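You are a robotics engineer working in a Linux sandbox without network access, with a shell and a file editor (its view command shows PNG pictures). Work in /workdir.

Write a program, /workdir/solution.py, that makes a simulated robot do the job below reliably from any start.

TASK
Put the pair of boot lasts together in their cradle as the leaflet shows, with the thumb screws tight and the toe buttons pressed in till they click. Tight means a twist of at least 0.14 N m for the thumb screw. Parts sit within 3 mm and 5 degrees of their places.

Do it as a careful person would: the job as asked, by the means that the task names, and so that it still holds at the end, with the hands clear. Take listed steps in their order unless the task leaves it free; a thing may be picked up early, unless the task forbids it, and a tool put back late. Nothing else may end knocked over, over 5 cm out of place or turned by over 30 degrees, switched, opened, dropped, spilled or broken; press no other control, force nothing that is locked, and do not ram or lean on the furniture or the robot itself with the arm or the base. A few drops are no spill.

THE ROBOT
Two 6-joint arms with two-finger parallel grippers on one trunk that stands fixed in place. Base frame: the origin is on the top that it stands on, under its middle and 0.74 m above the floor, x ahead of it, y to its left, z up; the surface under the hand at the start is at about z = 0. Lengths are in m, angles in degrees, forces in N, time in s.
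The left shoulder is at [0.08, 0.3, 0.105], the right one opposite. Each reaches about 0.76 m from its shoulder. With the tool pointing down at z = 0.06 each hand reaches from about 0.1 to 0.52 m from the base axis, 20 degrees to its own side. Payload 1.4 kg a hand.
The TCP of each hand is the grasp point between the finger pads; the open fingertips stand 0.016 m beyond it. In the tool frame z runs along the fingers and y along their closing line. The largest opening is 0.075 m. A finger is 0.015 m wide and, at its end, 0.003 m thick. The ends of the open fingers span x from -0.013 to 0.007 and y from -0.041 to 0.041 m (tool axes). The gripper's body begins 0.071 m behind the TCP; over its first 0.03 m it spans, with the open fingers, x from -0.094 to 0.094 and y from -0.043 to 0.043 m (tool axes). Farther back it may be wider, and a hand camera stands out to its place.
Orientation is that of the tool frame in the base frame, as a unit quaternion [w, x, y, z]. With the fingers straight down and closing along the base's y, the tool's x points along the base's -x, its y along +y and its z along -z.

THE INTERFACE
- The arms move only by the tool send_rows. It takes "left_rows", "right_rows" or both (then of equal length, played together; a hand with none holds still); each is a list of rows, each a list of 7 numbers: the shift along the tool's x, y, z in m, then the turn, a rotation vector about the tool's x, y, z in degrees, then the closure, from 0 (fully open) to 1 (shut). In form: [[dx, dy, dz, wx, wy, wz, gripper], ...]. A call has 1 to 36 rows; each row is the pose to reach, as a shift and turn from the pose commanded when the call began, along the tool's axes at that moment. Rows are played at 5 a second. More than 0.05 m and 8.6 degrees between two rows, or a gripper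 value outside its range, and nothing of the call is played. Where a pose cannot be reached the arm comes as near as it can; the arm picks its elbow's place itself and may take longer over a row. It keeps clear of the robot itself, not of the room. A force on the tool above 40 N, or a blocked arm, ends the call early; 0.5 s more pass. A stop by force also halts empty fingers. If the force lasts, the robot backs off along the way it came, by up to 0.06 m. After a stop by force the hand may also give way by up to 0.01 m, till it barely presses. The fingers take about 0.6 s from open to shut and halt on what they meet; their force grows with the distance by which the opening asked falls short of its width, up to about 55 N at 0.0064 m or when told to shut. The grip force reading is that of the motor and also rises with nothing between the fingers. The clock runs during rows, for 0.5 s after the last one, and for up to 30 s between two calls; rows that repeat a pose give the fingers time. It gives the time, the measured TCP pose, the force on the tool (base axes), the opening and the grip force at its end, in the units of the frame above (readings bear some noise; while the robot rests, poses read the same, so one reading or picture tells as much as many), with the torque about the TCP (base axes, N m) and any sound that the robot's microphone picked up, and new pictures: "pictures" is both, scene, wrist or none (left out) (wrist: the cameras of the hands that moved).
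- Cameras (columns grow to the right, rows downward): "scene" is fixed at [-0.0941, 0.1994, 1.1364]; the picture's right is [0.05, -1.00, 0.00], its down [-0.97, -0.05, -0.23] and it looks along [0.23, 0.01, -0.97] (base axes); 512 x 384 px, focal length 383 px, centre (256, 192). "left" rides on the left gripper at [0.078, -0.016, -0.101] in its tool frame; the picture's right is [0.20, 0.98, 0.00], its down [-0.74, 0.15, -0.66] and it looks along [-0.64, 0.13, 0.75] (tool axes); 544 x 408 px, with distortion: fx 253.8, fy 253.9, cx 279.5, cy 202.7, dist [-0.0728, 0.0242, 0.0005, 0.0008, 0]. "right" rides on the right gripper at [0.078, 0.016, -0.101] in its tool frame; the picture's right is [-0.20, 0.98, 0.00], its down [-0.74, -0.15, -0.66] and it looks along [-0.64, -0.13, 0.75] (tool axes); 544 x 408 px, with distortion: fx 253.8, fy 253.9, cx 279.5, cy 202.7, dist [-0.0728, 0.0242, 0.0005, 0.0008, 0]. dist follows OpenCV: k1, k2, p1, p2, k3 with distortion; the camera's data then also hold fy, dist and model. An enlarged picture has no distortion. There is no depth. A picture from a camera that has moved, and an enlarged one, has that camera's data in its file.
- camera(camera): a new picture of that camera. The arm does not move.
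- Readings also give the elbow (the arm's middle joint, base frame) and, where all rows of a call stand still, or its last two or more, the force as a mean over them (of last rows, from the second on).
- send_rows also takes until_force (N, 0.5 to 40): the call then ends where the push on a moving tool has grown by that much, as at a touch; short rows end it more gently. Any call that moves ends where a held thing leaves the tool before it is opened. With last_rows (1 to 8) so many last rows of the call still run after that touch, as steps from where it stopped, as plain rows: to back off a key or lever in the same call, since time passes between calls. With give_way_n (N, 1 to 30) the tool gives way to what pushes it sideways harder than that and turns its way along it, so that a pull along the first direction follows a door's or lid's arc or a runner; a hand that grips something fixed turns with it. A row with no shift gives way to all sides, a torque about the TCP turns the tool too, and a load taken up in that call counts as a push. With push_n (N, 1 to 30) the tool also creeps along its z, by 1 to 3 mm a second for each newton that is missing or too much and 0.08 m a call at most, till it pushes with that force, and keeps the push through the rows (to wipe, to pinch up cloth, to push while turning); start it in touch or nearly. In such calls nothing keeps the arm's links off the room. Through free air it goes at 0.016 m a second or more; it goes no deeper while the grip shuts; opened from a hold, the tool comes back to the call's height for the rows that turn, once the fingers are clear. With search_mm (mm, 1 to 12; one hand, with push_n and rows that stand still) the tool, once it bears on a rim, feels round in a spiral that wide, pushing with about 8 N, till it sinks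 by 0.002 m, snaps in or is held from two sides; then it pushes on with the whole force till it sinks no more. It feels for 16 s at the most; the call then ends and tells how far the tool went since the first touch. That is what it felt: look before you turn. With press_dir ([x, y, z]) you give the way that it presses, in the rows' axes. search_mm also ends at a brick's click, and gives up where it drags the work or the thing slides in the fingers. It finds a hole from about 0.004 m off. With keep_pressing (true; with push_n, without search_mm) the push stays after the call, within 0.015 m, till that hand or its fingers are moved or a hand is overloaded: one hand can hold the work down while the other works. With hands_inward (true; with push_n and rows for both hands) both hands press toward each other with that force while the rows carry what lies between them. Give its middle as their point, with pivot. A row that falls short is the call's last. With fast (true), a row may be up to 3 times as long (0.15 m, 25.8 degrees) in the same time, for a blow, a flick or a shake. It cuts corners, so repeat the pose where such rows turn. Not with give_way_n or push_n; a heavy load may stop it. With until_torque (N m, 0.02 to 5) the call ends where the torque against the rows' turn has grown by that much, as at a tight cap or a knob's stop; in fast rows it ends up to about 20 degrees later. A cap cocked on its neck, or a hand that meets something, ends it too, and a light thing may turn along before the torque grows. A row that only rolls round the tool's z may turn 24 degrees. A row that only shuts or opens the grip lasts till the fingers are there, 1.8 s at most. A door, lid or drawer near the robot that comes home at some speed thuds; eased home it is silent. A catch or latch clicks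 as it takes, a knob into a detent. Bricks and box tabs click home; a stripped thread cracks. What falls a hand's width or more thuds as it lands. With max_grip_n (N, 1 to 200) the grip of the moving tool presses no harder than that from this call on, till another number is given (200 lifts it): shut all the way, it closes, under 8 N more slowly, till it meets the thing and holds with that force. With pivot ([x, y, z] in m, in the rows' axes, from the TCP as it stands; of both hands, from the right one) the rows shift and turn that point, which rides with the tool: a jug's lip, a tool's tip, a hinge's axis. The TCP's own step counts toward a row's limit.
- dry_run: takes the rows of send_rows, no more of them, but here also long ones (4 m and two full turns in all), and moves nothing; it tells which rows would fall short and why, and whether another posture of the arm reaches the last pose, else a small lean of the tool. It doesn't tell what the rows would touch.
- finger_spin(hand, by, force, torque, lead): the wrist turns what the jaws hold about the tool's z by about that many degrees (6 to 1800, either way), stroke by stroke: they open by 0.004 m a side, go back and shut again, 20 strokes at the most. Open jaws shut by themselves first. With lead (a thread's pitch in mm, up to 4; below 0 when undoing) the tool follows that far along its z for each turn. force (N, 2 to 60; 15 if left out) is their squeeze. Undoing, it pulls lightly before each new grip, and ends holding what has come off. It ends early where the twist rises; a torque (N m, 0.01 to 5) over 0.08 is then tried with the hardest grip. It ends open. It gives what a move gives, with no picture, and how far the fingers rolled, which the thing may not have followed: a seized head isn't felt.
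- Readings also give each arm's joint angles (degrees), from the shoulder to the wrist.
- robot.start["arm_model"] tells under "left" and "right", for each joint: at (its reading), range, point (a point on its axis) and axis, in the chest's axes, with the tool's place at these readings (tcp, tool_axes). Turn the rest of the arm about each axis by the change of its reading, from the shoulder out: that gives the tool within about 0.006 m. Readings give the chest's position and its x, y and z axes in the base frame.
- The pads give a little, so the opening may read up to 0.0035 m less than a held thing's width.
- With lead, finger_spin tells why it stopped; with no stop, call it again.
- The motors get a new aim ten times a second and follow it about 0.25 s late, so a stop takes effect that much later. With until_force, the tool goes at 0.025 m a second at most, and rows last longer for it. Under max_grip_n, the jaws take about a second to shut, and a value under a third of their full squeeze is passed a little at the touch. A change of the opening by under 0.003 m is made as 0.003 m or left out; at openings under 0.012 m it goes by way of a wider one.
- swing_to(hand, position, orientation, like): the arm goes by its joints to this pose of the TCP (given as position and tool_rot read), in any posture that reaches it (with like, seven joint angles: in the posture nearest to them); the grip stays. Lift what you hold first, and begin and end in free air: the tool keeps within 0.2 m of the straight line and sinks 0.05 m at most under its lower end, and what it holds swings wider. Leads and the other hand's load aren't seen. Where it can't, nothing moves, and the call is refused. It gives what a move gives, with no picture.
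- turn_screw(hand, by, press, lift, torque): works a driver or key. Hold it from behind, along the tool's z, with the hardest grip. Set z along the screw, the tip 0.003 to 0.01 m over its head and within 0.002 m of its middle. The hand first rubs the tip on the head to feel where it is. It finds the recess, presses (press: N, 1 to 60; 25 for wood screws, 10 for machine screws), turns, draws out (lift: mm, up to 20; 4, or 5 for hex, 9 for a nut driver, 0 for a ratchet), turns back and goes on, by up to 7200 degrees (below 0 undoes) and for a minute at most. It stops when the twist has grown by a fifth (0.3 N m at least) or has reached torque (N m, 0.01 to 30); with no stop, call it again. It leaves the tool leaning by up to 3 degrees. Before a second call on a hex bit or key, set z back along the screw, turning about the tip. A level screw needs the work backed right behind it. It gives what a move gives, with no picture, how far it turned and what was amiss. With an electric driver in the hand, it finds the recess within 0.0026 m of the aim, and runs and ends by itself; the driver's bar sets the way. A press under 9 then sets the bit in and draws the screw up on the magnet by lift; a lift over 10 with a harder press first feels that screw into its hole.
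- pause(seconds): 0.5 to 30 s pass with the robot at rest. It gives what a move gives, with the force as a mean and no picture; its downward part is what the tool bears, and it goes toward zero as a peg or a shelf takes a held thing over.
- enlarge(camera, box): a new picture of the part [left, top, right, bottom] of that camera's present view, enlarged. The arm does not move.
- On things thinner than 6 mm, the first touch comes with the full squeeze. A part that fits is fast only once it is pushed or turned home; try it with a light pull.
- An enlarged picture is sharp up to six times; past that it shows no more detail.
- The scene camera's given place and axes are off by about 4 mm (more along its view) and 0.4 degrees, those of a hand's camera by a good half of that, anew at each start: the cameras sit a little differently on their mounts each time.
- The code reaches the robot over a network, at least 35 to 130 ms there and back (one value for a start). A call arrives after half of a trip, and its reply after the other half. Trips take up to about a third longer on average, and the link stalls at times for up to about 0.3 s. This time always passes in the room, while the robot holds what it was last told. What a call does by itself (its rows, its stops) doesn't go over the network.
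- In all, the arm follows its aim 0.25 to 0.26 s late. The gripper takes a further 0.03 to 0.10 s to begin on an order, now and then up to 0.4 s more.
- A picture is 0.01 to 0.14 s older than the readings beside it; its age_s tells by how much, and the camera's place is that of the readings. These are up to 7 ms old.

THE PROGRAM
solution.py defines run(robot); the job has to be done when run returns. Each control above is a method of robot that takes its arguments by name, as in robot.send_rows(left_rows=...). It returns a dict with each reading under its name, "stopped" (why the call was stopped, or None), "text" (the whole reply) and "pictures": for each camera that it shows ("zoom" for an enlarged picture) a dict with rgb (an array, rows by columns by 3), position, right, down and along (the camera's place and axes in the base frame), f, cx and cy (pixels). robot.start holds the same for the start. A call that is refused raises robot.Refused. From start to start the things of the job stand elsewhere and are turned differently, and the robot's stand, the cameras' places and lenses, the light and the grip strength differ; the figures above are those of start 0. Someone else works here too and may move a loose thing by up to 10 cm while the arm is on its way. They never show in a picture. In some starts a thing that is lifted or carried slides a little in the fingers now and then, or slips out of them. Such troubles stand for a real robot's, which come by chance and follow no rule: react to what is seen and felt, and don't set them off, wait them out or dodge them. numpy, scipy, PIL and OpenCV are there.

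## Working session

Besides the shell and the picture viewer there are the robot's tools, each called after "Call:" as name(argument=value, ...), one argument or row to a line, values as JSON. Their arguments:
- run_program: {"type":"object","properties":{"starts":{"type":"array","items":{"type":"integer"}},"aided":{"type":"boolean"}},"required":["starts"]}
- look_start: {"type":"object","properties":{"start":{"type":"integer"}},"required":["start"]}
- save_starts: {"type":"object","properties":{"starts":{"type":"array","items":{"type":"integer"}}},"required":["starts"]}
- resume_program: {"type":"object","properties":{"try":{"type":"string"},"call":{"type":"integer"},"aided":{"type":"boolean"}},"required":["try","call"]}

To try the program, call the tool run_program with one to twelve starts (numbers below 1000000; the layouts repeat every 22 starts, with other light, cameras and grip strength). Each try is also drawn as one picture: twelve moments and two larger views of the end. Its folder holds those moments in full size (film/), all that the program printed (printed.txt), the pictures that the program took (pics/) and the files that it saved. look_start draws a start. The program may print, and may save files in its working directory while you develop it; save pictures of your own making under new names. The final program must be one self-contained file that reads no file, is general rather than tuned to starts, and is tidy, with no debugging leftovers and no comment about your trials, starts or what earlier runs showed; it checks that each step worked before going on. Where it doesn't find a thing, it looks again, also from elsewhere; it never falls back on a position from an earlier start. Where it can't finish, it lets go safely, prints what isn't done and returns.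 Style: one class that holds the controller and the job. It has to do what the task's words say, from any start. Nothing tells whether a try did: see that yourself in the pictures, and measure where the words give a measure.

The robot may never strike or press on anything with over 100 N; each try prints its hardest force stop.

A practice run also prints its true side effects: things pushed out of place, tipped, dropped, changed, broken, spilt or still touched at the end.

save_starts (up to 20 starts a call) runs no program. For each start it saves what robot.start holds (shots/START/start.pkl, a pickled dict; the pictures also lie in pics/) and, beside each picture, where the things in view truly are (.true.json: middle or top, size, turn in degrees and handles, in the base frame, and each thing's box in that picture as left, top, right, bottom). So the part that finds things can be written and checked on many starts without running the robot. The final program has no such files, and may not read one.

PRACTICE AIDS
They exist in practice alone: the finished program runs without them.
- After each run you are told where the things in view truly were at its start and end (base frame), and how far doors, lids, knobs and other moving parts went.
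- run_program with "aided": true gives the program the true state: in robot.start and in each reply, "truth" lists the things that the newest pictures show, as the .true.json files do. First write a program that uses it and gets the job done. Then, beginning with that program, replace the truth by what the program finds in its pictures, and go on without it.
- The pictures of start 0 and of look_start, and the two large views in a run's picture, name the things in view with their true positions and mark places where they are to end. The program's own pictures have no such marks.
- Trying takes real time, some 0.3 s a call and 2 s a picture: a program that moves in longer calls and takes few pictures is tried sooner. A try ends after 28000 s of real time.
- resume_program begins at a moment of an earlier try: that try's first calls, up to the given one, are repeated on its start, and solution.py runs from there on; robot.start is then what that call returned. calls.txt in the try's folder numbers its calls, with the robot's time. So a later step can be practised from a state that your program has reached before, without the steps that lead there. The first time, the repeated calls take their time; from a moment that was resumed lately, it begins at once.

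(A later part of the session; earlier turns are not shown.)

```bash
cd /workdir; cat src/a_kin.py src/b_shapes.py
```

```text
"""Assemble a pair of boot lasts in their cradle.

The hand cameras find the parts by fitting edge models to the pictures. The same fits feed a Kalman filter that
learns how the arms truly stand, so that every grasp and every fit is aimed by sight. Lengths are in metres and
joint angles in degrees, except in the tables of shapes, which are in millimetres. Poses are 4 x 4 matrices.
"""
from types import SimpleNamespace as Record

import cv2
import numpy as np
from scipy.spatial import cKDTree
from scipy.spatial.transform import Rotation

MM = 1e-3
DEGREE = np.pi / 180

# ---------------------------------------------------------------------------------------------------- geometry

X, Y, Z = range(3)


def pose(rotation=np.eye(3), position=(0, 0, 0)):
    position = np.asarray(position, float)
    out = np.zeros(np.broadcast_shapes(rotation.shape[:-2], position.shape[:-1]) + (4, 4))
    out[..., :3, :3], out[..., :3, 3], out[..., 3, 3] = rotation, position, 1
    return out


def shift(x, y, z):
    return pose(position=np.stack(np.broadcast_arrays(x, y, z), -1))


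def turn(axis, degrees):
    angle = np.radians(np.asarray(degrees, float))
    i, j = (axis + 1) % 3, (axis + 2) % 3
    out = np.zeros(angle.shape + (4, 4))
    out[..., axis, axis] = out[..., 3, 3] = 1
    out[..., i, i] = out[..., j, j] = np.cos(angle)
    out[..., j, i], out[..., i, j] = np.sin(angle), -np.sin(angle)
    return out


def inverse(frame):
    back = np.swapaxes(frame[..., :3, :3], -1, -2)
    return pose(back, -(back @ frame[..., :3, 3:])[..., 0])


def apply(frame, points):
    """Points (n x 3) carried by one pose, or by each of a stack of poses."""
    return points @ np.swapaxes(frame[..., :3, :3], -1, -2) + frame[..., None, :3, 3]


def norm(vectors):
    return np.linalg.norm(vectors, axis=-1)


def unit(vectors):
    return vectors / (norm(vectors)[..., None] + 1e-15)


def rotation_vector(frame):
    return Rotation.from_matrix(frame[..., :3, :3]).as_rotvec()


def from_twist(twist):
    return pose(Rotation.from_rotvec(twist[..., 3:]).as_matrix(), twist[..., :3])


def to_twist(frame):
    return np.concatenate([frame[..., :3, 3], rotation_vector(frame)], -1)


def twist_map(frame):
    """The matrix that takes a small twist given in a frame to the twist in that frame's parent."""
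    out = np.kron(np.eye(2), frame[:3, :3])
    out[:3, 3:] = np.cross(frame[:3, 3], frame[:3, :3].T).T
    return out


def blend(start, end, shares):
    """Poses on the straight way from one pose to another."""
    return start @ from_twist(np.multiply.outer(shares, to_twist(inverse(start) @ end)))


def level(frame, height):
    """The upright pose at that height with the same place and heading."""
    return shift(*frame[:2, 3], height) @ turn(Z, np.degrees(np.arctan2(frame[1, 0], frame[0, 0])))


def spread(lengths, angles):
    """Covariance of a twist from its standard deviations in millimetres and degrees."""
    return np.diag(np.r_[np.broadcast_to(lengths, 3) * MM, np.broadcast_to(angles, 3) * DEGREE] ** 2)


def grid(*axes):
    return np.stack(np.meshgrid(*axes, indexing='ij'), -1).reshape(-1, len(axes))


def thin(points, cell):
    """One point for each cube of the given size."""
    keys = np.round(points / cell).astype(np.int64) @ [1 << 40, 1 << 20, 1]
    return points[np.unique(keys, return_index=True)[1]]


# -------------------------------------------------------------------------------------------------- the robot

SIDES = {'left': 1, 'right': -1}
LOWEST = np.array([-148., -88, 2, -88, 2, -118])
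HIGHEST = np.array([173., 118, 175, 88, 178, 118])
DOWN = np.diag([-1., 1, -1, 1])
WRIST_TO_TCP = np.array([0.044, 0, 0.1663])
FULL_OPENING = 0.075


def shoulder(side):
    return np.array([0.06, 0.3 * side, 0.105])


def links(side, q, foot=np.eye(4)):
    """Frames of the six links, each at its joint, and of the tool; q may be a stack of postures."""
    q = np.asarray(q, float)
    steps = (shift(*shoulder(side)) @ turn(Z, -side * q[..., 0]), shift(0.02, 0, 0) @ turn(Y, q[..., 1]),
             shift(0, 0, 0.264) @ turn(Y, q[..., 2] - 90), shift(0.245, 0, 0.06) @ turn(Y, q[..., 3] - 90),
             shift(0, 0, -0.074) @ turn(X, side * (q[..., 4] - 90)), turn(Z, side * q[..., 5]),
             DOWN @ shift(*WRIST_TO_TCP))
    frames = [foot @ steps[0]]
    for step in steps[1:]:
        frames.append(frames[-1] @ step)
    return frames


def tool_pose(side, q, foot=np.eye(4)):
    return links(side, q, foot)[-1]


def joint_lines(side, frames):
    """A point on each joint's axis, and that axis."""
    axes = [sign * frame[..., :3, axis] for frame, axis, sign in zip(frames, (Z, Y, Y, Y, X, Z),
                                                                   (-side, 1, 1, 1, side, side))]
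    return np.stack([frame[..., :3, 3] for frame in frames[:6]], -2), np.stack(axes, -2)


def weight_torques(side, q):
    """Rough torque of the arm's own weight about each joint, in N m."""
    frames = links(side, q)
    points, axes = joint_lines(side, frames)
    masses = np.array([0, 1.3, 1.0, 0.45, 0.4, 0.6])
    ends = np.concatenate([points[..., 1:, :], apply(frames[5], np.array([[0, 0, -0.14]]))], -2)
    beyond = np.triu(np.ones((6, 6))) * masses
    levers = beyond @ ((points + ends) / 2) - beyond.sum(1)[:, None] * points
    return np.sum(axes * np.cross(levers, [0, 0, -9.81]), -1)


def posture(side, tool):
    """Joint angles, elbow up, for a tool pose or a stack of them; NaN where the arm is too short."""
    wrist = tool[..., :3, 3] - tool[..., :3, :3] @ WRIST_TO_TCP - shoulder(side)
    yaw = np.degrees(np.arctan2(wrist[..., 1], wrist[..., 0]))
    local = turn(Z, -yaw) @ tool @ DOWN
    roll = np.degrees(np.arcsin(np.clip(-local[..., 1, 2], -1, 1)))
    pitch = np.arctan2(local[..., 0, 2], local[..., 2, 2])
    spin = np.degrees(np.arctan2(local[..., 1, 0], local[..., 1, 1]))
    out = np.hypot(wrist[..., 0], wrist[..., 1]) - 0.02 + 0.074 * np.sin(pitch)
    up = wrist[..., 2] + 0.074 * np.cos(pitch)
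    upper, lower, span = 0.264, np.hypot(0.245, 0.06), np.hypot(out, up)
    with np.errstate(invalid='ignore'):
        lean = np.arctan2(out, up) - np.arccos((upper ** 2 + span ** 2 - lower ** 2) / (2 * upper * span))
        bend = np.pi + np.arctan2(0.06, 0.245) - np.arccos((upper ** 2 + lower ** 2 - span ** 2) / (2 * upper * lower))
    return np.stack([-side * yaw, lean / DEGREE, bend / DEGREE, (pitch - lean - bend) / DEGREE + 180,
                     90 + side * roll, side * spin], -1)


def camera_mount(side):
    along = unit(np.array([-0.6433, 0.1333 * side, 0.7539]))
    right = np.array([0.2028 * side, 0.9792, 0])
    right = unit(right - along * (right @ along))
    return pose(np.c_[right, np.cross(along, right), along], [0.078, -0.0163 * side, -0.1005])


# ----------------------------------------------------------------------------------------------------- shapes

# Cross-sections of the left last: distance from the heel, height, then the left and the right flank at LEVELS.
LEVELS = np.array([0, 0.07, 0.18, 0.32, 0.48, 0.64, 0.78, 0.9, 0.97, 1])
SECTIONS = np.array("""
      0.0 45.9    4.2   4.3   4.4   4.3   4.0   3.5   3.0   2.5   2.1   1.9
                 -4.2  -4.3  -4.3  -4.2  -3.8  -3.3  -2.8  -2.3  -2.0  -1.7
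      3.8 77.4   12.8  13.4  13.8  13.6  12.5  10.8   9.1   7.5   6.5   5.9
                -12.6 -13.3 -13.7 -13.4 -12.3 -10.7  -9.0  -7.4  -6.4  -5.9
     15.0 98.0   23.1  24.4  25.0  24.5  22.9  20.1  17.1  14.3  12.3  11.1
                -23.0 -24.3 -25.0 -24.5 -22.8 -20.0 -17.0 -14.3 -12.3 -11.1
     35.0 98.0   28.5  30.4  31.2  30.6  28.4  25.0  21.1  17.7  15.3  13.8
                -28.3 -30.2 -31.0 -30.4 -28.2 -24.8 -21.0 -17.6 -15.2 -13.7
     60.6 98.0   29.3  31.2  32.1  31.4  29.2  25.7  21.8  18.2  15.8  14.2
                -28.4 -30.3 -31.0 -30.4 -28.1 -24.7 -21.1 -17.7 -15.4 -13.7
     88.2 98.0   30.3  32.4  33.3  32.8  30.3  26.7  22.5  19.0  16.5  14.7
                -27.4 -29.3 -30.1 -29.7 -27.5 -24.1 -20.4 -17.2 -14.9 -13.3
    103.3 98.0   32.6  34.3  35.4  34.9  32.4  28.3  24.1  20.2  17.5  15.7
                -27.1 -28.8 -30.1 -29.7 -27.5 -23.8 -20.1 -16.8 -14.6 -13.3
    115.1 97.9   34.4  36.5  37.3  36.5  34.0  29.9  25.4  21.4  18.5  16.6
                -27.2 -29.3 -30.1 -29.6 -27.5 -24.2 -20.5 -17.2 -14.9 -13.3
    137.0 84.7   38.7  40.6  41.1  40.4  37.9  34.4  29.3  24.3  20.4  17.9
                -30.6 -32.5 -33.0 -32.4 -30.4 -27.6 -23.4 -19.3 -16.2 -14.2
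    155.1 72.8   43.1  44.8  45.3  44.4  41.8  37.8  32.8  26.6  21.2  17.7
                -36.1 -37.6 -38.1 -37.4 -35.3 -31.9 -27.5 -22.0 -17.3 -14.4
    171.2 61.9   45.1  46.6  47.1  46.3  43.9  40.1  34.7  27.2  20.1  15.3
                -41.1 -42.6 -42.9 -42.2 -40.0 -36.5 -31.7 -24.7 -18.2 -13.8
    190.6 49.3   44.1  45.5  45.9  45.3  43.1  39.8  34.4  26.6  18.8  14.0
                -45.4 -46.7 -47.0 -46.3 -44.0 -40.3 -34.9 -27.5 -20.0 -15.6
    215.5 39.2   40.3  41.5  41.9  41.3  39.5  36.4  31.8  24.9  17.9  13.8
                -44.1 -45.5 -45.9 -45.2 -43.1 -39.7 -34.7 -27.5 -20.2 -15.8
    240.2 33.3   31.7  32.7  33.0  32.6  31.1  28.7  25.2  19.8  14.4  11.2
                -38.6 -39.6 -40.0 -39.4 -37.6 -34.6 -30.5 -24.4 -18.3 -14.5
    257.3 28.7   20.8  21.6  21.8  21.6  20.6  18.8  16.4  12.5   8.5   6.2
                -28.9 -29.6 -29.7 -29.3 -28.0 -25.7 -22.5 -17.8 -13.2 -10.3
    267.1 22.0   10.8  11.1  11.3  11.2  10.6   9.7   8.4   6.4   4.3   3.2
                -16.9 -17.2 -17.2 -16.9 -16.0 -14.5 -12.7  -9.9  -7.2  -5.5
    270.3 16.3    3.5   3.4   3.3   3.1   2.9   2.6   2.1   1.6   1.1   0.9
                 -5.5  -5.3  -4.9  -4.5  -4.0  -3.3  -2.4  -1.3  -0.4   0.2
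""".split(), float).reshape(-1, 22)
DECK, CROWN, WALL, SLOT, JOINT, STEP = 50, 98, 88.2, 115, 137, 171.2
BORE, SCREW_HOLE, DOWEL, SOCKET, SOCKET_FLOOR = 37, 101, (153.3, 1.9), 220.3, 34.3

# Where each part's origin lies in the finished last.
ORIGINS = {'fore': (192, 0, 0), 'heel': (66, 0, 0), 'instep': (126, 0, DECK), 'screw': (SCREW_HOLE, 0, CROWN + 6),
           'thimble': (BORE, 0, CROWN + 4), 'button': (SOCKET, 0, SOCKET_FLOOR + 6)}
BLOCKS = ('fore', 'heel', 'instep')

# The cradle: half its length and width, its heights, one pocket's outline and where a last's heel lies in it.
PLATE, PLATE_TOP, POCKET_FLOOR = np.array([148, 120]), 12, 5
POCKET = np.array([
    (-135.3, 52), (-131.5, 39.5), (-122, 27), (-104.5, 17), (-80, 11.3), (-55, 10), (-35, 14.3), (-20, 18.7),
    (-2, 23.7), (20, 26.7), (48, 26.7), (75, 26), (100, 25.7), (120.5, 31.7), (132, 43), (136, 52.5), (136, 63),
    (132, 72.5), (120.5, 83.5), (100, 89.5), (75, 90.5), (48, 91.7), (20, 95.7), (-2, 99.5), (-20, 103.3),
    (-35, 105.3), (-55, 104.3), (-80, 100.3), (-104.5, 91.5), (-122, 80), (-131.5, 70), (-135.3, 62)])
HEEL_IN_CRADLE = (135.3, 58)

# Turned parts: radius and height from the tip up, with the origin in the middle of the head.
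PROFILES = {'screw': [(2.2, -59), (2.9, -58), (2.9, -6), (10.2, -6), (11, -5.2), (11, 5), (10, 6)],
            'thimble': [(6, -38), (7, -37), (7, -4), (10.5, -4), (10.5, 3.3), (9.8, 4)],
            'button': [(2.8, -13), (3.8, -12), (3.8, -6), (7, -6), (7, 4), (5, 6)]}
THIMBLE_BORE = 5.2


def circle(x, y, z, radius, corners=20):
    angles = np.arange(corners) * 2 * np.pi / corners
    return np.c_[x + radius * np.cos(angles), y + radius * np.sin(angles), np.broadcast_to(z, corners)]


def rectangle(x0, x1, y0, y1, z):
    return np.array([(x0, y0, z), (x1, y0, z), (x1, y1, z), (x0, y1, z)], float)


def closed(line):
    return np.r_[line, line[:1]]


def flank(along, side, low=0.0, high=CROWN):
    row = np.array([np.interp(along, SECTIONS[:, 0], column) for column in SECTIONS.T])
    heights = low + LEVELS * (min(high, row[1]) - low)
    widths = np.interp(heights, LEVELS * row[1], row[2:12] if side > 0 else row[12:])
    return np.c_[np.full(len(LEVELS), along), widths, heights]


def loft(stations, low=0.0, high=CROWN):
    return np.array([np.r_[flank(along, 1, low, high), flank(along, -1, low, high)[::-1]] for along in stations])


def ridges(rings, columns=(0, 9, 10, 19)):
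    return [rings[:, column] for column in columns]


def heel_model():
    back, front = loft(SECTIONS[:6, 0]), loft([WALL, SLOT], high=DECK)
    skins = [back, front]
    lines = ridges(back, (0, 19)) + ridges(back[2:], (9, 10)) + ridges(front) + [
        back[2, 9:11], back[0, [0, 19]], closed(loft([WALL], DECK)[0]), closed(circle(BORE, 0, CROWN, 7.4)),
        closed(circle(SCREW_HOLE, 0, DECK, 3.3, 12)), closed(rectangle(SLOT, SLOT, -13.5, 13.5, DECK)[1:3])]
    for side in (1, -1):
        outer = [flank(along, side, high=DECK) for along in (SLOT, JOINT)]
        cheek = np.array([np.r_[edge, edge[::-1] * [1, 0, 1] + [0, side * width, 0]]
                          for edge, width in zip(outer, (13.5, 7.95))])
        skins.append(cheek)
        lines += ridges(cheek) + [closed(cheek[1]), cheek[0, [10, 19]]]
    return skins, lines


def instep_model():
    body = loft([WALL + 0.1, *SECTIONS[6:10, 0], STEP - 0.5], low=DECK)
    return [body], ridges(body, (0, 19)) + ridges(body[:3], (9, 10)) + [
        closed(body[0]), closed(body[-1]), closed(circle(SCREW_HOLE, 0, CROWN, 3.6, 12))]


def fore_model():
    deck, toe = loft([JOINT + 0.1, SECTIONS[9, 0], STEP], high=DECK), loft(SECTIONS[10:, 0])
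    tenon = np.array([[(JOINT, neck, z), (end, wide, z), (end, -wide, z), (JOINT, -neck, z)] for z, end, neck, wide in
                      ((0, 115.1, 7.5, 13), (44.3, 115.1, 7.5, 13), (48.9, 116.9, 5.7, 10.8))])
    dowel = np.array([circle(*DOWEL, z, radius, 10) for z, radius in ((DECK, 3.2), (56.3, 3.2), (59.9, 2.2))])
    rim = circle(SOCKET, 0, 0, 11)
    rim[:, 2] = np.interp(rim[:, 0], SECTIONS[:, 0], SECTIONS[:, 1]) + 0.6
    return [deck, toe, tenon, dowel], ridges(deck) + ridges(toe, (0, 19)) + ridges(tenon, range(4)) + [
        closed(deck[0]), toe[-1, [0, 19]], closed(loft([STEP], DECK)[0]), tenon[0], tenon[2], closed(dowel[2]),
        closed(rim)]


def turned_model(kind):
    body = np.array([circle(0, 0, z, radius) for radius, z in PROFILES[kind]])
    rims = (0, 3, -1)
    bore = [closed(circle(0, 0, body[-1, 0, 2], THIMBLE_BORE))] if kind == 'thimble' else []
    return [body], [closed(body[i]) for i in rims] + bore


def triangles_of(rings):
    """Outward triangles of a closed skin over a stack of rings."""
    after = np.roll(rings, -1, 1)
    faces = [np.stack([rings[:-1], after[:-1], after[1:]], -2), np.stack([rings[:-1], after[1:], rings[1:]], -2)]
    for cap in (rings[0, ::-1], rings[-1]):
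        faces.append(np.stack([np.broadcast_to(cap[0], cap[2:].shape), cap[1:-1], cap[2:]], -2))
    faces = np.concatenate([face.reshape(-1, 3, 3) for face in faces])
    return faces if np.linalg.det(faces - rings.mean((0, 1))).sum() > 0 else faces[:, ::-1]


def normals_of(triangles):
    return unit(np.cross(triangles[:, 1] - triangles[:, 0], triangles[:, 2] - triangles[:, 0]))


def segments_of(lines):
    return np.concatenate([np.stack([line[:-1], line[1:]], 1) for line in lines])


def surface_points(triangles, cell):
    weights = grid(np.linspace(0, 1, 16), np.linspace(0, 1, 16))
    weights = np.c_[weights, 1 - weights.sum(1)][weights.sum(1) < 1.001]
    return thin((weights @ triangles).reshape(-1, 3), cell)


def solid(skins, lines):
    """A shape with its triangles, its sharp edges, and its smooth edges with the normals on either side."""
    smooth, between = [], []
    for rings in skins:
        count = (len(rings) - 1) * rings.shape[1]
        facing = normals_of(triangles_of(rings))
        facing = unit(facing[:count] + facing[count:2 * count]).reshape(len(rings) - 1, -1, 3)
        smooth += [np.stack([rings[:-1], rings[1:]], -2), np.stack([rings[1:-1], np.roll(rings[1:-1], -1, 1)], -2)]
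        between += [np.stack([facing, np.roll(facing, 1, 1)], -2), np.stack([facing[:-1], facing[1:]], -2)]
    triangles = np.concatenate([triangles_of(rings) for rings in skins])
    points = surface_points(triangles, 3.5 * MM)
    return Record(triangles=triangles, sharp=segments_of(lines), points=points, sparse=thin(points, 12 * MM),
                  smooth=np.concatenate([edges.reshape(-1, 2, 3) for edges in smooth]),
                  between=np.concatenate([pairs.reshape(-1, 2, 3) for pairs in between]))


def part_shape(kind, side=1):
    """The shape of a part; a block of the last has its origin in the middle of its sole and x toward the toe."""
    if kind in PROFILES:
        (skins, lines), origin = turned_model(kind), 0
    else:
        skins, lines = {'heel': heel_model, 'fore': fore_model, 'instep': instep_model}[kind]()
        origin = ORIGINS[kind]
    return solid(*([(piece - origin) * [MM, side * MM, MM] for piece in pieces] for pieces in (skins, lines)))


def cradle_relief():
    """Heights of the cradle's half, millimetre by millimetre, with a border of table."""
    relief = np.full((PLATE[1] + 2, 2 * PLATE[0] + 3), PLATE_TOP, np.uint8)
    relief[-1] = relief[:, [0, -1]] = 0
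    return cv2.fillPoly(relief, [np.int32(np.round(POCKET + [PLATE[0] + 1, 0]))], POCKET_FLOOR) * MM


RELIEF = cradle_relief()


def cradle_heights(places):
    """Height of the cradle or the table at places given in the cradle's frame."""
    rows, columns = np.abs(places[..., 1]) / MM + 0.5, places[..., 0] / MM + PLATE[0] + 1.5
    return RELIEF[np.minimum(rows.astype(int), len(RELIEF) - 1), columns.astype(int).clip(0, RELIEF.shape[1] - 1)]


def cradle_shape():
    (x, y), top = PLATE * MM, PLATE_TOP * MM
    slab = np.array([rectangle(-x, x, -y, y, z) for z in (0, POCKET_FLOOR * MM)])
    rims = [rectangle(-x, x, -y, y, top)]
    rims += [np.c_[POCKET[::-side] * [MM, side * MM], np.full(len(POCKET), top)] for side in (1, -1)]
    upper = segments_of([closed(rim) for rim in rims])
    lower = upper.copy()
    lower[:4, :, 2], lower[4:, :, 2] = 0, POCKET_FLOOR * MM
    places = grid(np.linspace(-x, x, 75), np.linspace(-y, y, 61))
    points = np.c_[places, cradle_heights(places)]
    return Record(triangles=triangles_of(slab), upper=upper, lower=lower, points=points, sparse=thin(points, 0.02),
                  outward=unit(np.cross(upper[:, 1] - upper[:, 0], [0, 0, 1])))


def gripper_triangles(opening):
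    """The fingers and the gripper's body in the tool frame, as far as they block the hand's camera."""
    half = opening / MM / 2
    finger = np.array([rectangle(back, front, half - 0.5, half + thickness, z) for z, back, front, thickness in (
        (17, -5, 8, 4), (-14, -40, 9, 14), (-45, -80, 10, 24), (-71, -92, 10, 29))])
    body = np.array([rectangle(-92, 18, -half - 38, half + 38, z) for z in (-70, -100)])
    return np.concatenate([triangles_of(rings * MM) for rings in (finger, finger * [1, -1, 1], body)])


def hand_spheres(side, opening):
    """Spheres (x, y, z, radius) in the tool frame that cover the hand and its camera."""
    half = opening / MM / 2
    rows = ((14, 2, (-2, 1.5, 5)), (9, 3, (4, -2, -8)), (2, 4, (3, -6, -15)), (-8, 6, (1, -12, -24)),
            (-20, 8, (-1, -18, -36)), (-34, 11, (-4, -28, -52)), (-48, 10, (-80,)), (-58, 14, (-7, -40, -76)))
    fingers = [(x, sign * (half + radius), z, radius) for z, radius, xs in rows for x in xs for sign in (1, -1)]
    body = [(x, y, -86, 22) for x in (-12, -44, -74) for y in (-25, 25)]
    return np.array(fingers + body + [(-44, 0, -120, 37), (85, -16 * side, -108, 21), (40, -8 * side, -115, 14)]) * MM


def leeway(spheres):
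    """The gap that the hand's spheres need: the farther from the fingertips, the less sure their place."""
    return 0.5 * MM + 0.035 * norm(spheres[:, :3] - [0, 0, 0.012])


# Spheres that stand for the blocks where they may hide something.
BULK = {'heel': np.array([(-30, 0, 30, 38), (-10, 0, 70, 36), (35, 0, 25, 38)]) * MM,
        'fore': np.array([(-25, 0, 18, 44), (25, 0, 8, 42)]) * MM, 'instep': np.array([(-8, 0, 14, 38)]) * MM}

# Spheres that cover the upper arm, the forearm and the wrist, by link.
ARM_SPHERES = {1: np.array([(0, 0, z, 44) for z in (140, 200, 264)]) * MM,
               2: np.array([(x, 0, 60, radius) for x, radius in ((45, 45), (115, 33), (180, 33), (245, 42))]) * MM,
               3: np.array([(0, 0, -74, 40), (52, 0, -65, 36)]) * MM}


def sphere_points(spheres):
    directions = unit(grid(*[np.linspace(-1, 1, 6)] * 3))
    return thin((spheres[:, None, :3] + spheres[:, None, 3:] * directions).reshape(-1, 3), 8 * MM)


def stand_points():
    """The feet of the two arms and the camera post between them."""
    spheres = [(-0.27 * z, 0, z, 0.022) for z in np.arange(0.1, 0.7, 0.025)]
    spheres += [(0, 0, z, 0.047) for z in (0, 0.025, 0.05, 0.07)]
    spheres += [(0.06, 0.3 * side, z, 0.04) for side in (1, -1) for z in (0, 0.025, 0.05, 0.08, 0.105)]
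    plates = [grid(np.linspace(0.024, 0.096, 13), side * np.linspace(0.2, 0.4, 34), [0.003]) for side in (1, -1)]
    return np.concatenate([sphere_points(np.array(spheres))] + plates)
```

```bash
cd /workdir; cat src/c_vision.py src/c_wgrasp.py
```

```text
# ----------------------------------------------------------------------------------------------------- vision

# The cells of the maps of the table, and the heights at which room is mapped and blocks are sought.
CELL = 8 * MM
CELLS = np.stack(np.meshgrid(np.arange(-0.12, 0.72, CELL), np.arange(-0.75, 0.9, CELL), 0, indexing='ij'), -1)[:, :, 0]
PLACES = CELLS[6:-10:3, ::3].reshape(-1, 3)
ROOM_LEVELS = np.array([2, 14, 26, 38, 50]) * MM
BLOCK_LEVELS = np.array([8, 28, 55, 82]) * MM


def layers(heights):
    return CELLS + np.multiply.outer(heights, [0, 0, 1])[:, None, None]


def cells_under(points):
    cells = np.round((points[..., :2] - CELLS[0, 0, :2]) / CELL).clip(0, np.array(CELLS.shape[:2]) - 1)
    return tuple(np.moveaxis(cells.astype(int), -1, 0))


def footprint(points):
    """The cells under these points and next to them."""
    mask = np.zeros(CELLS.shape[:2], np.uint8)
    mask[cells_under(points)] = 1
    return cv2.dilate(mask, np.ones((3, 3))) > 0


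def make_view(picture):
    """An undistorted picture with its edge features and its reported camera pose."""
    rgb = picture['rgb']
    centre = np.array([picture['cx'], picture['cy']]) - 0.5
    if 'dist' in picture:
        bent, straight = (np.array([[picture['f'], 0, centre[0]], [0, fy, centre[1]], [0, 0, 1]])
                          for fy in (picture['fy'], picture['f']))
        maps = cv2.initUndistortRectifyMap(bent, np.array(picture['dist'], float), None, straight,
                                           rgb.shape[1::-1], cv2.CV_32FC1)
        rgb = cv2.remap(rgb, *maps, cv2.INTER_CUBIC, borderMode=cv2.BORDER_REPLICATE)
    axes = Rotation.from_matrix(np.c_[picture['right'], picture['down'], picture['along']]).as_matrix()
    return Record(rgb=cv2.GaussianBlur(rgb, (0, 0), 0.7), focal=picture['f'], centre=centre, tints={},
                  size=np.array(rgb.shape[1::-1]), reported=pose(axes, picture['position']))


def project(view, points):
    """Pixels of points in the camera's frame; those behind the camera fall far outside."""
    depth = points[..., 2:]
    return np.where(depth > 0.02, view.focal * points[..., :2] / np.maximum(depth, 0.02) + view.centre, -1e4)


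def in_picture(view, pixels, border=3):
    return np.all((pixels >= border) & (pixels < view.size - 1 - border), -1)


def sample(image, pixels):
    """Image values at pixels (rows x columns x 2)."""
    return cv2.remap(image, pixels.astype(np.float32), None, cv2.INTER_LINEAR, borderMode=cv2.BORDER_REPLICATE)


def ramp(values, zero, one):
    return np.clip((values - zero) / (one - zero), 0, 1)


def shades(view):
    """Logarithms of red over green and of blue over green, which depend little on shadow, and of the brightness."""
    logs = np.log(view.rgb.astype(np.float32) + 8)
    return np.stack([logs[..., 0] - logs[..., 1], logs[..., 2] - logs[..., 1], logs[..., 1]], -1)


def tint(view, name):
    """How well each pixel fits a material's colour, from 0 to 255; colours are judged against the table's."""
    if name not in view.tints:
        red, blue, light = np.moveaxis(shades(view) - np.float32(view.source.table), -1, 0)
        rules = {'table': lambda: ramp(np.hypot(red, 0.85 * blue), 0.06, 0.04) * ramp(light, -1.1, -0.9),
                 'green': lambda: ramp(red, -0.05, -0.15) * ramp(blue, -0.1, -0.3),
                 'brown': lambda: ramp(red, 0.05, 0.1) * ramp(red, 0.4, 0.3) * ramp(abs(blue + 0.08), 0.25, 0.17),
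                 'red': lambda: ramp(red, 0.35, 0.5) * ramp(blue + 0.25 * red, -0.05, 0.1),
                 'blue': lambda: ramp(blue - red, 0.4, 0.6),
                 'brass': lambda: ramp(blue, -0.3, -0.55) * ramp(red, -0.02, 0.08) * ramp(red, 0.6, 0.45),
                 'pale': lambda: ramp(blue, -0.02, 0.04) * ramp(light, -0.5, -0.3),
                 'steel': lambda: np.ones_like(red),
                 'hollow': lambda: ramp(cv2.morphologyEx(light, cv2.MORPH_BLACKHAT, np.ones((27, 27))), 0.45, 0.75)}
        view.tints[name] = np.round(255 * rules[name]()).astype(np.uint8)
    return view.tints[name]


def ground(view):
    """How well each pixel fits the table or the cradle."""
    return np.maximum(tint(view, 'table'), tint(view, 'brown'))


def silhouette(view, triangles):
    """The pixels that triangles in the camera's frame cover."""
    mask = np.zeros(view.size[::-1], np.uint8)
    for corners in np.round(project(view, triangles[triangles[..., 2].min(1) > 0.021])).astype(np.int32):
        cv2.fillConvexPoly(mask, corners, 255)
    return mask


def seen_at(view, image, points):
    """Values from 0 to 1 that an image of the view has at points of the room; 0 outside it."""
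    pixels = project(view, apply(inverse(view.camera), points.reshape(-1, 3)))
    columns, rows = np.round(pixels).clip(0, view.size - 1).astype(int).T
    return (in_picture(view, pixels, 1) * image[rows, columns] / np.float32(255)).reshape(points.shape[:-1])


def at_height(view, pixel, height):
    """Where the ray through a pixel comes down to a height; far off if it doesn't."""
    ray = view.camera[:3, :3] @ np.r_[(pixel - view.centre) / view.focal, 1]
    return view.camera[:3, 3] + ray * (view.camera[2, 3] - height) / max(-ray[2], 0.01)


def best_matches(maps, weights, points, yaws):
    """Match a template, given by points with x, y and the number of a map, to maps of the table.

    Yields the places where it matches, best first; for each a list of scores and poses over the yaws, best first.
    """
    scores, half = [], int(norm(points[:, :2]).max() / CELL) + 2
    for yaw in yaws:
        cells = np.round(points[:, :2] @ turn(Z, yaw)[:2, :2].T / CELL).astype(int) + half
        kernels = np.zeros((len(maps), 2 * half + 1, 2 * half + 1), np.float32)
        np.add.at(kernels, (points[:, 2].astype(int), *cells.T), weights)
        scores.append(sum(cv2.filter2D(layer, -1, kernel, borderType=cv2.BORDER_CONSTANT)
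                          for layer, kernel in zip(maps, kernels) if kernel.any()))
    scores, cells = np.reshape(scores, (len(yaws), -1)), CELLS.reshape(-1, 3)
    for _ in range(4):
        distances = norm(cells - cells[scores.max(0).argmax()])
        near = np.flatnonzero(distances < 0.04)
        best = near[scores[:, near].argmax(1)]
        yield sorted([(row[i], shift(*cells[i]) @ turn(Z, yaw)) for row, i, yaw in zip(scores, best, yaws)],
                     key=lambda match: -match[0])
        scores[:, distances < 0.07] = -1


def block_template(shape):
    """Points within a block at each of BLOCK_LEVELS, and points just outside it, with their weights."""
    points, weights, step = [], [], CELL / 2
    places = grid(*[np.arange(-0.1, 0.1, step)] * 2)
    for level, height in enumerate(BLOCK_LEVELS):
        solid_there = shape.points[shape.points[:, 2] > height, :2]
        distance = cKDTree(np.r_[solid_there, [[9, 9]]]).query(places)[0]
        below = cKDTree(shape.points[:, :2]).query(places)[0]
        inside, outside = distance < 2.5 * MM, (distance > 7 * MM) & (below < 0.015)
        points.append(np.c_[places, np.full(len(places), level)][inside | outside])
        weights.append(np.where(inside, 1, -0.5)[inside | outside])
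    weights = np.concatenate(weights)
    return weights / weights.clip(0).sum(), np.concatenate(points)


def hidden(points, triangles, slack=1.2 * MM):
    """Which points the triangles hide; both are in the camera's frame."""
    normals = np.cross(triangles[:, 1] - triangles[:, 0], triangles[:, 2] - triangles[:, 0])
    offsets = np.sum(normals * triangles[:, 0], 1)
    facing = offsets < -1e-12
    triangles, normals, offsets = triangles[facing], normals[facing], offsets[facing]
    rays = unit(points).astype(np.float32)
    within = np.ones((len(points), len(triangles)), bool)
    for corner in range(3):
        within &= rays @ unit(np.cross(triangles[:, corner], triangles[:, corner - 2])).T.astype(np.float32) < 1e-5
    ray, face = np.nonzero(within)
    distance = offsets[face] / np.minimum(np.sum(rays[ray] * normals[face], 1), -1e-20)
    out = np.zeros(len(points), bool)
    out[ray[distance < norm(points[ray]) - slack]] = True
    return out


def cradle_edges(shape, eye, focal):
    """The cradle's rims, and the feet of those walls that show wide enough."""
    to_eye = eye - shape.upper[:, 0]
    ahead = np.sum(shape.outward * to_eye, 1)
    width = focal * ahead * (shape.upper[:, 0, 2] - shape.lower[:, 0, 2]) / norm(to_eye) ** 2
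    outer = np.arange(len(width)) < 4
    return np.r_[shape.upper[(width < 0) | (width > 3)], shape.lower[(width > 3) | (outer & (width >= 0))]]


def outline(view, thing, place, blockers):
    """Points on the edges that a thing shows at this place in the camera's frame, and the edges' directions."""
    shape, eye = thing.shape, inverse(place)[:3, 3]
    if thing.kind == 'cradle':
        edges = cradle_edges(shape, eye, view.focal)
        lift = np.zeros((len(edges), 3))
    else:
        facing = np.sum(shape.between * (eye - shape.smooth.mean(1))[:, None], -1) > 0
        rim = facing[:, 0] != facing[:, 1]
        edges = np.r_[shape.sharp, shape.smooth[rim]]
        lift = np.r_[np.zeros((len(shape.sharp), 3)), shape.between[rim].sum(1) * 0.1 * MM]
    ends = apply(place, edges)
    lengths = np.minimum(view.focal * norm(np.cross(unit(ends[:, 0]), unit(ends[:, 1]))), 1000)
    total = np.cumsum(lengths)
    marks = np.arange(0.5, total[-1], np.clip(total[-1] / 700, 2, 7))
    edge = np.searchsorted(total, marks)
    directions = edges[edge, 1] - edges[edge, 0]
    points = edges[edge, 1] - directions * ((total[edge] - marks) / lengths[edge])[:, None]
    seen = apply(place, points + lift[edge])
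    shown = in_picture(view, project(view, seen))
    shown[shown] = ~hidden(seen[shown], np.r_[apply(place, shape.triangles), blockers])
    return points[shown], unit(directions[shown])


def edge_geometry(view, place, points, directions):
    """Pixels of edge points, the edges' normals in the picture, and how a twist moves the edges along them."""
    seen = apply(place, points)
    pixels = project(view, seen)
    normals = unit(project(view, seen + 1e-4 * directions @ place[:3, :3].T) - pixels)[:, ::-1] * [1, -1]
    slopes = view.focal / seen[:, 2:] * np.c_[normals, -np.sum(normals * seen[:, :2], 1) / seen[:, 2]]
    return pixels, normals, np.c_[slopes, np.cross(seen, slopes)]


def edge_strength(view, thing, points, pixels, normals, reach):
    """Contrast along each normal, and how far the thing's colour borders on it."""
    across = pixels[:, None] + np.arange(-reach - 2, reach + 3)[:, None] * normals[:, None]
    along = normals[:, None, ::-1] * [1, -1]
    red, green, blue = np.moveaxis(sum(sample(view.rgb, across + k * along) / 3.0 for k in (-1.3, 0, 1.3)), -1, 0)
    features = np.stack([(red + green + blue) / 3, 2 * (green - red), 1.2 * (green - blue)], -1)
    light = cv2.blur(features[..., 0], (9, 1))[:, 2:-2] + 15
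    colour = sample(tint(view, thing.colour), across) / 255
    colour = np.maximum(colour[:, :-4], colour[:, 4:])
    if thing.kind == 'screw':
        colour[points[:, 2] < -6.5 * MM] = 1
    return norm(features[:, 3:-1] - features[:, 1:-3]) / light, 0.25 + 0.75 * colour


DRAWS = np.r_[np.zeros((1, 6)), np.random.default_rng(0).normal(size=(1200, 6))]
FEWEST_EDGE_POINTS = 16


def search_edges(view, thing, place, doubt, blockers):
    """The place within the doubt that puts most of the outline on edges, found from coarse to fine."""
    limit = np.inf
    for _ in range(5):
        points, directions = outline(view, thing, place, blockers)
        if len(points) < FEWEST_EDGE_POINTS:
            break
        step = 1 + len(points) // 220
        points, directions = points[::step], directions[::step]
        pixels, normals, motion = edge_geometry(view, place, points, directions)
        narrowed = np.linalg.inv(np.linalg.inv(doubt) + motion.T @ motion / len(points) / limit ** 2)
        twists = DRAWS @ np.linalg.cholesky((narrowed + narrowed.T) / 2).T
        offsets = motion @ twists.T
        scatter = offsets.std()
        if scatter < 1:
            break
        reach = int(min(3 * scatter + 3, 90))
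        contrast, colour = edge_strength(view, thing, points, pixels, normals, reach)
        scores = (np.minimum(contrast / 0.2, 1) * colour).astype(np.float32)
        scores = cv2.dilate(scores, np.ones((1, 1 + 2 * int(scatter / 6)), np.uint8))
        scores = cv2.GaussianBlur(scores, (0, 1), max(0.7, scatter / 6))
        scores -= scores.mean(1, keepdims=True)
        scores[:, [0, -1]] = 0
        columns = np.clip(np.round(offsets).astype(int) + reach, 0, 2 * reach)
        place = from_twist(twists[np.take_along_axis(scores, columns, 1).sum(0).argmax()]) @ place
        limit = scatter / 4.5
    return place


def fit_edges(view, thing, expected, doubt, blockers):
    """Fit a thing's outline to the picture, near the place expected in the camera's frame.

    Gives the place, what the edges tell about a twist of it (information and pull), and the share that matched.
    """
    place = search_edges(view, thing, expected, doubt, blockers)
    prior = np.linalg.inv(doubt)
    for widening in (2.5, 1.4, 1):
        points, directions = outline(view, thing, place, blockers)
        if len(points) < FEWEST_EDGE_POINTS:
            return None
        pixels, normals, motion = edge_geometry(view, place, points, directions)
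        tolerance = max(0.8, 0.3 * MM * view.focal / np.median(apply(place, points)[:, 2]))
        reach = int(2 * tolerance * widening + 2)
        contrast, colour = edge_strength(view, thing, points, pixels, normals, reach)
        before, middle, after = contrast[:, :-2], contrast[:, 1:-1], contrast[:, 2:]
        steps = np.arange(1 - reach, reach)
        worth = (middle >= before) * (middle > after) * ramp(middle, 0.02, 0.11) * colour[:, 1:-1]
        best = np.arange(len(points)), np.argmax(worth * middle ** 0.3 * np.exp(-2 * (steps / reach) ** 2), 1)
        fraction = np.clip((before - after)[best] / np.minimum(2 * (before - 2 * middle + after)[best], -1e-6), -1, 1)
        targets = pixels + (steps[best[1]] + fraction)[:, None] * normals
        for _ in range(4):
            pixels, _, motion = edge_geometry(view, place, points, directions)
            errors = np.sum((targets - pixels) * normals, 1)
            matched = worth[best] / (1 + (errors / (1.5 * tolerance * widening)) ** 2) ** 2
            weighted = motion.T * matched / (2.5 * tolerance ** 2)
            information, pull = weighted @ motion, weighted @ errors
            twist = np.linalg.solve(information + prior, pull + prior @ to_twist(expected @ inverse(place)))
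            place, pull = from_twist(twist) @ place, pull - information @ twist
    return Record(place=place, information=information, pull=pull, share=matched.mean(), count=len(points),
                  points=points, matched=matched)


# ------------------------------------------------------------------------------------------ grasps and fits

# For each kind of part, in millimetres: the width that the fingers feel, their opening on the way in and out, how
# far back along the fingers the hand is clear, and the height at which the part lies when it is set down.
# 'by' and 'toward' name a thing and a distance from the heel: these give the seat its place and its heading.
# 'approach' leads, in the seat's frame, to where the part is aimed; 'stages' lead on to where it is let go.
HANDLING = {
    'fore': Record(depth=7, proud=0, width=26, opening=42, back=55, height=0, by=('cradle', 220), toward=('cradle', 126),
                   approach=((-1.5, 0, 45), (-1.5, 0, 11)), stages=((-1.5, 0, 3), (1.5, 0, -2))),
    'heel': Record(depth=49, proud=0, width=54, opening=75, back=75, height=0, by=('fore', 126), toward=('cradle', 20),
                   approach=((0, 0, 78), (0, 0, 53)), stages=((0, 0, 43), (0, 0, 28), (0, 0, 11), (0, 0, -2))),
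    'instep': Record(depth=10, proud=0, width=54, opening=72, back=55, height=0, by=('fore', 153), toward=('heel', SCREW_HOLE),
                     approach=((12, 0, 58), (6, 0, 17), (1, 0, 15)), stages=((-1, 0, 13), (-0.5, 0, 5), (0, 0, -2))),
    'screw': Record(depth=53, proud=5, width=22, opening=34, back=45, height=11.5, by=('instep', SCREW_HOLE), toward=('instep', 0),
                    approach=((0, 0, 80), (0, 0, 57)), stages=((0, 0, 47), (0, 0, 36), (0, 0, 24))),
    'thimble': Record(depth=34, proud=0, width=21, opening=33, back=45, height=38, by=('heel', BORE), toward=('heel', 0),
                      approach=((0, 0, 60), (0, 0, 38)), stages=((0, 0, 28), (0, 0, 19), (0, 0, 10))),
    'button': Record(depth=7, proud=3, width=14, opening=24, back=45, height=7, by=('fore', SOCKET), toward=('fore', 0),
                     approach=((0, 0, 40), (0, 0, 13)), stages=((0, 0, 1.5),))}
LIFT = 45

# Where the blocks are pinched (distance from the heel, height), and where on the pads a turned part is held
# (tool x and z); each with how much it is disliked.
PINCHES = {'fore': ((117, 19, 0), (117, 27, 0.6), (117, 34, 1.5)), 'heel': ((70, 48, 0), (70, 62, 0.7), (70, 78, 1.5)),
           'instep': ((112, 66, 0), (112, 71, 0.4), (112, 78, 1.2))}
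PAD_SPOTS = ((0, 7, 0), (0, 10, 0.3), (1, 12, 0.8), (1.5, 14, 1.5))


def block_grasps(part):
    """Across a block's flanks or its tenon, and as a last resort by its dowel."""
    def place(along, across, height):
        return shift(*np.subtract((along, across * part.side, height), ORIGINS[part.kind]) * MM)

    for along, height, dislike in PINCHES[part.kind]:
        middle = np.mean([flank(along, side, height - 8)[0, 1] for side in (1, -1)]) * (part.kind != 'fore')
        for heading, tilt, roll in grid((0, 180), np.arange(-60, 46, 7.5), [0] if part.kind == 'fore' else (0, -11, 11)):
            yield (place(along, middle, height) @ turn(Z, heading) @ turn(X, roll) @ DOWN @ turn(Y, tilt)
                   @ shift(0, 0, -8 * MM), dislike + (tilt / 30) ** 2 + (roll / 7) ** 2)
    for heading, tilt in grid(np.arange(0, 360, 15), (-15, 0, 15)) if part.kind == 'fore' else []:
        yield place(*DOWEL, DECK + 5) @ turn(Z, heading) @ DOWN @ turn(Y, tilt) @ shift(-1.5 * MM, 0, -12.5 * MM), 6


def grasps_of(part):
    """Tool poses in a part's frame that keep the open hand clear of it, and how much each is disliked."""
    found = block_grasps(part) if part.kind in BLOCKS else [
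        (shift(0, 0, 2 * MM * (part.kind == 'button')) @ DOWN @ turn(Y, tilt) @ shift(-x * MM, 0, -z * MM), dislike)
        for tilt in np.arange(-180, 180, 7.5) for x, z, dislike in PAD_SPOTS]
    grasps, dislikes = map(np.array, zip(*found))
    spheres = hand_spheres(0, HANDLING[part.kind].opening * MM)
    centres = apply(grasps[:, None] @ shift(0, 0, np.arange(0, -0.05, -0.01)), spheres[:, :3])
    gaps = cKDTree(part.shape.points).query(centres)[0] - spheres[:, 3]
    clear = (gaps - 0.06 * norm(spheres[:, :3] - [0, 0, 0.016]).clip(0, 0.05)).min((1, 2)) > 0
    return grasps[clear], dislikes[clear]


def spins_of(part, places, step):
    """For each place of a part the poses that it can't be told from, beginning with one whose y is level."""
    if part.kind in BLOCKS:
        return places[:, None]
    first = np.degrees(np.arctan2(places[:, 2, 1], places[:, 2, 0]))
    return places[:, None] @ turn(Z, first[:, None] + np.arange(0, 360, step))


def attitudes_of(part):
    """How a part may be turned as it goes into its seat, and how much each way is disliked; a button may lean."""
    spins, leans = grid([0] if part.kind in BLOCKS else np.arange(0, 360, 15),
                        (0, -7.5, 7.5) if part.kind == 'button' else [0]).T
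    tip = shift(0, 0, part.shape.points[:, 2].min())
    return tip @ turn(Z, spins) @ turn(Y, leans) @ inverse(tip), np.abs(leans) / 6


def blindness(part, grasps):
    """How badly the hand's camera would show where a held screw's tip is."""
    sideways = np.degrees(np.arccos(unit(apply(grasps, camera_mount(1)[None, :3, 3])[:, 0])[:, 2]))
    return 4 * (part.kind == 'screw') * (ramp(sideways, 27, 12) + ramp(sideways, 65, 90))
```

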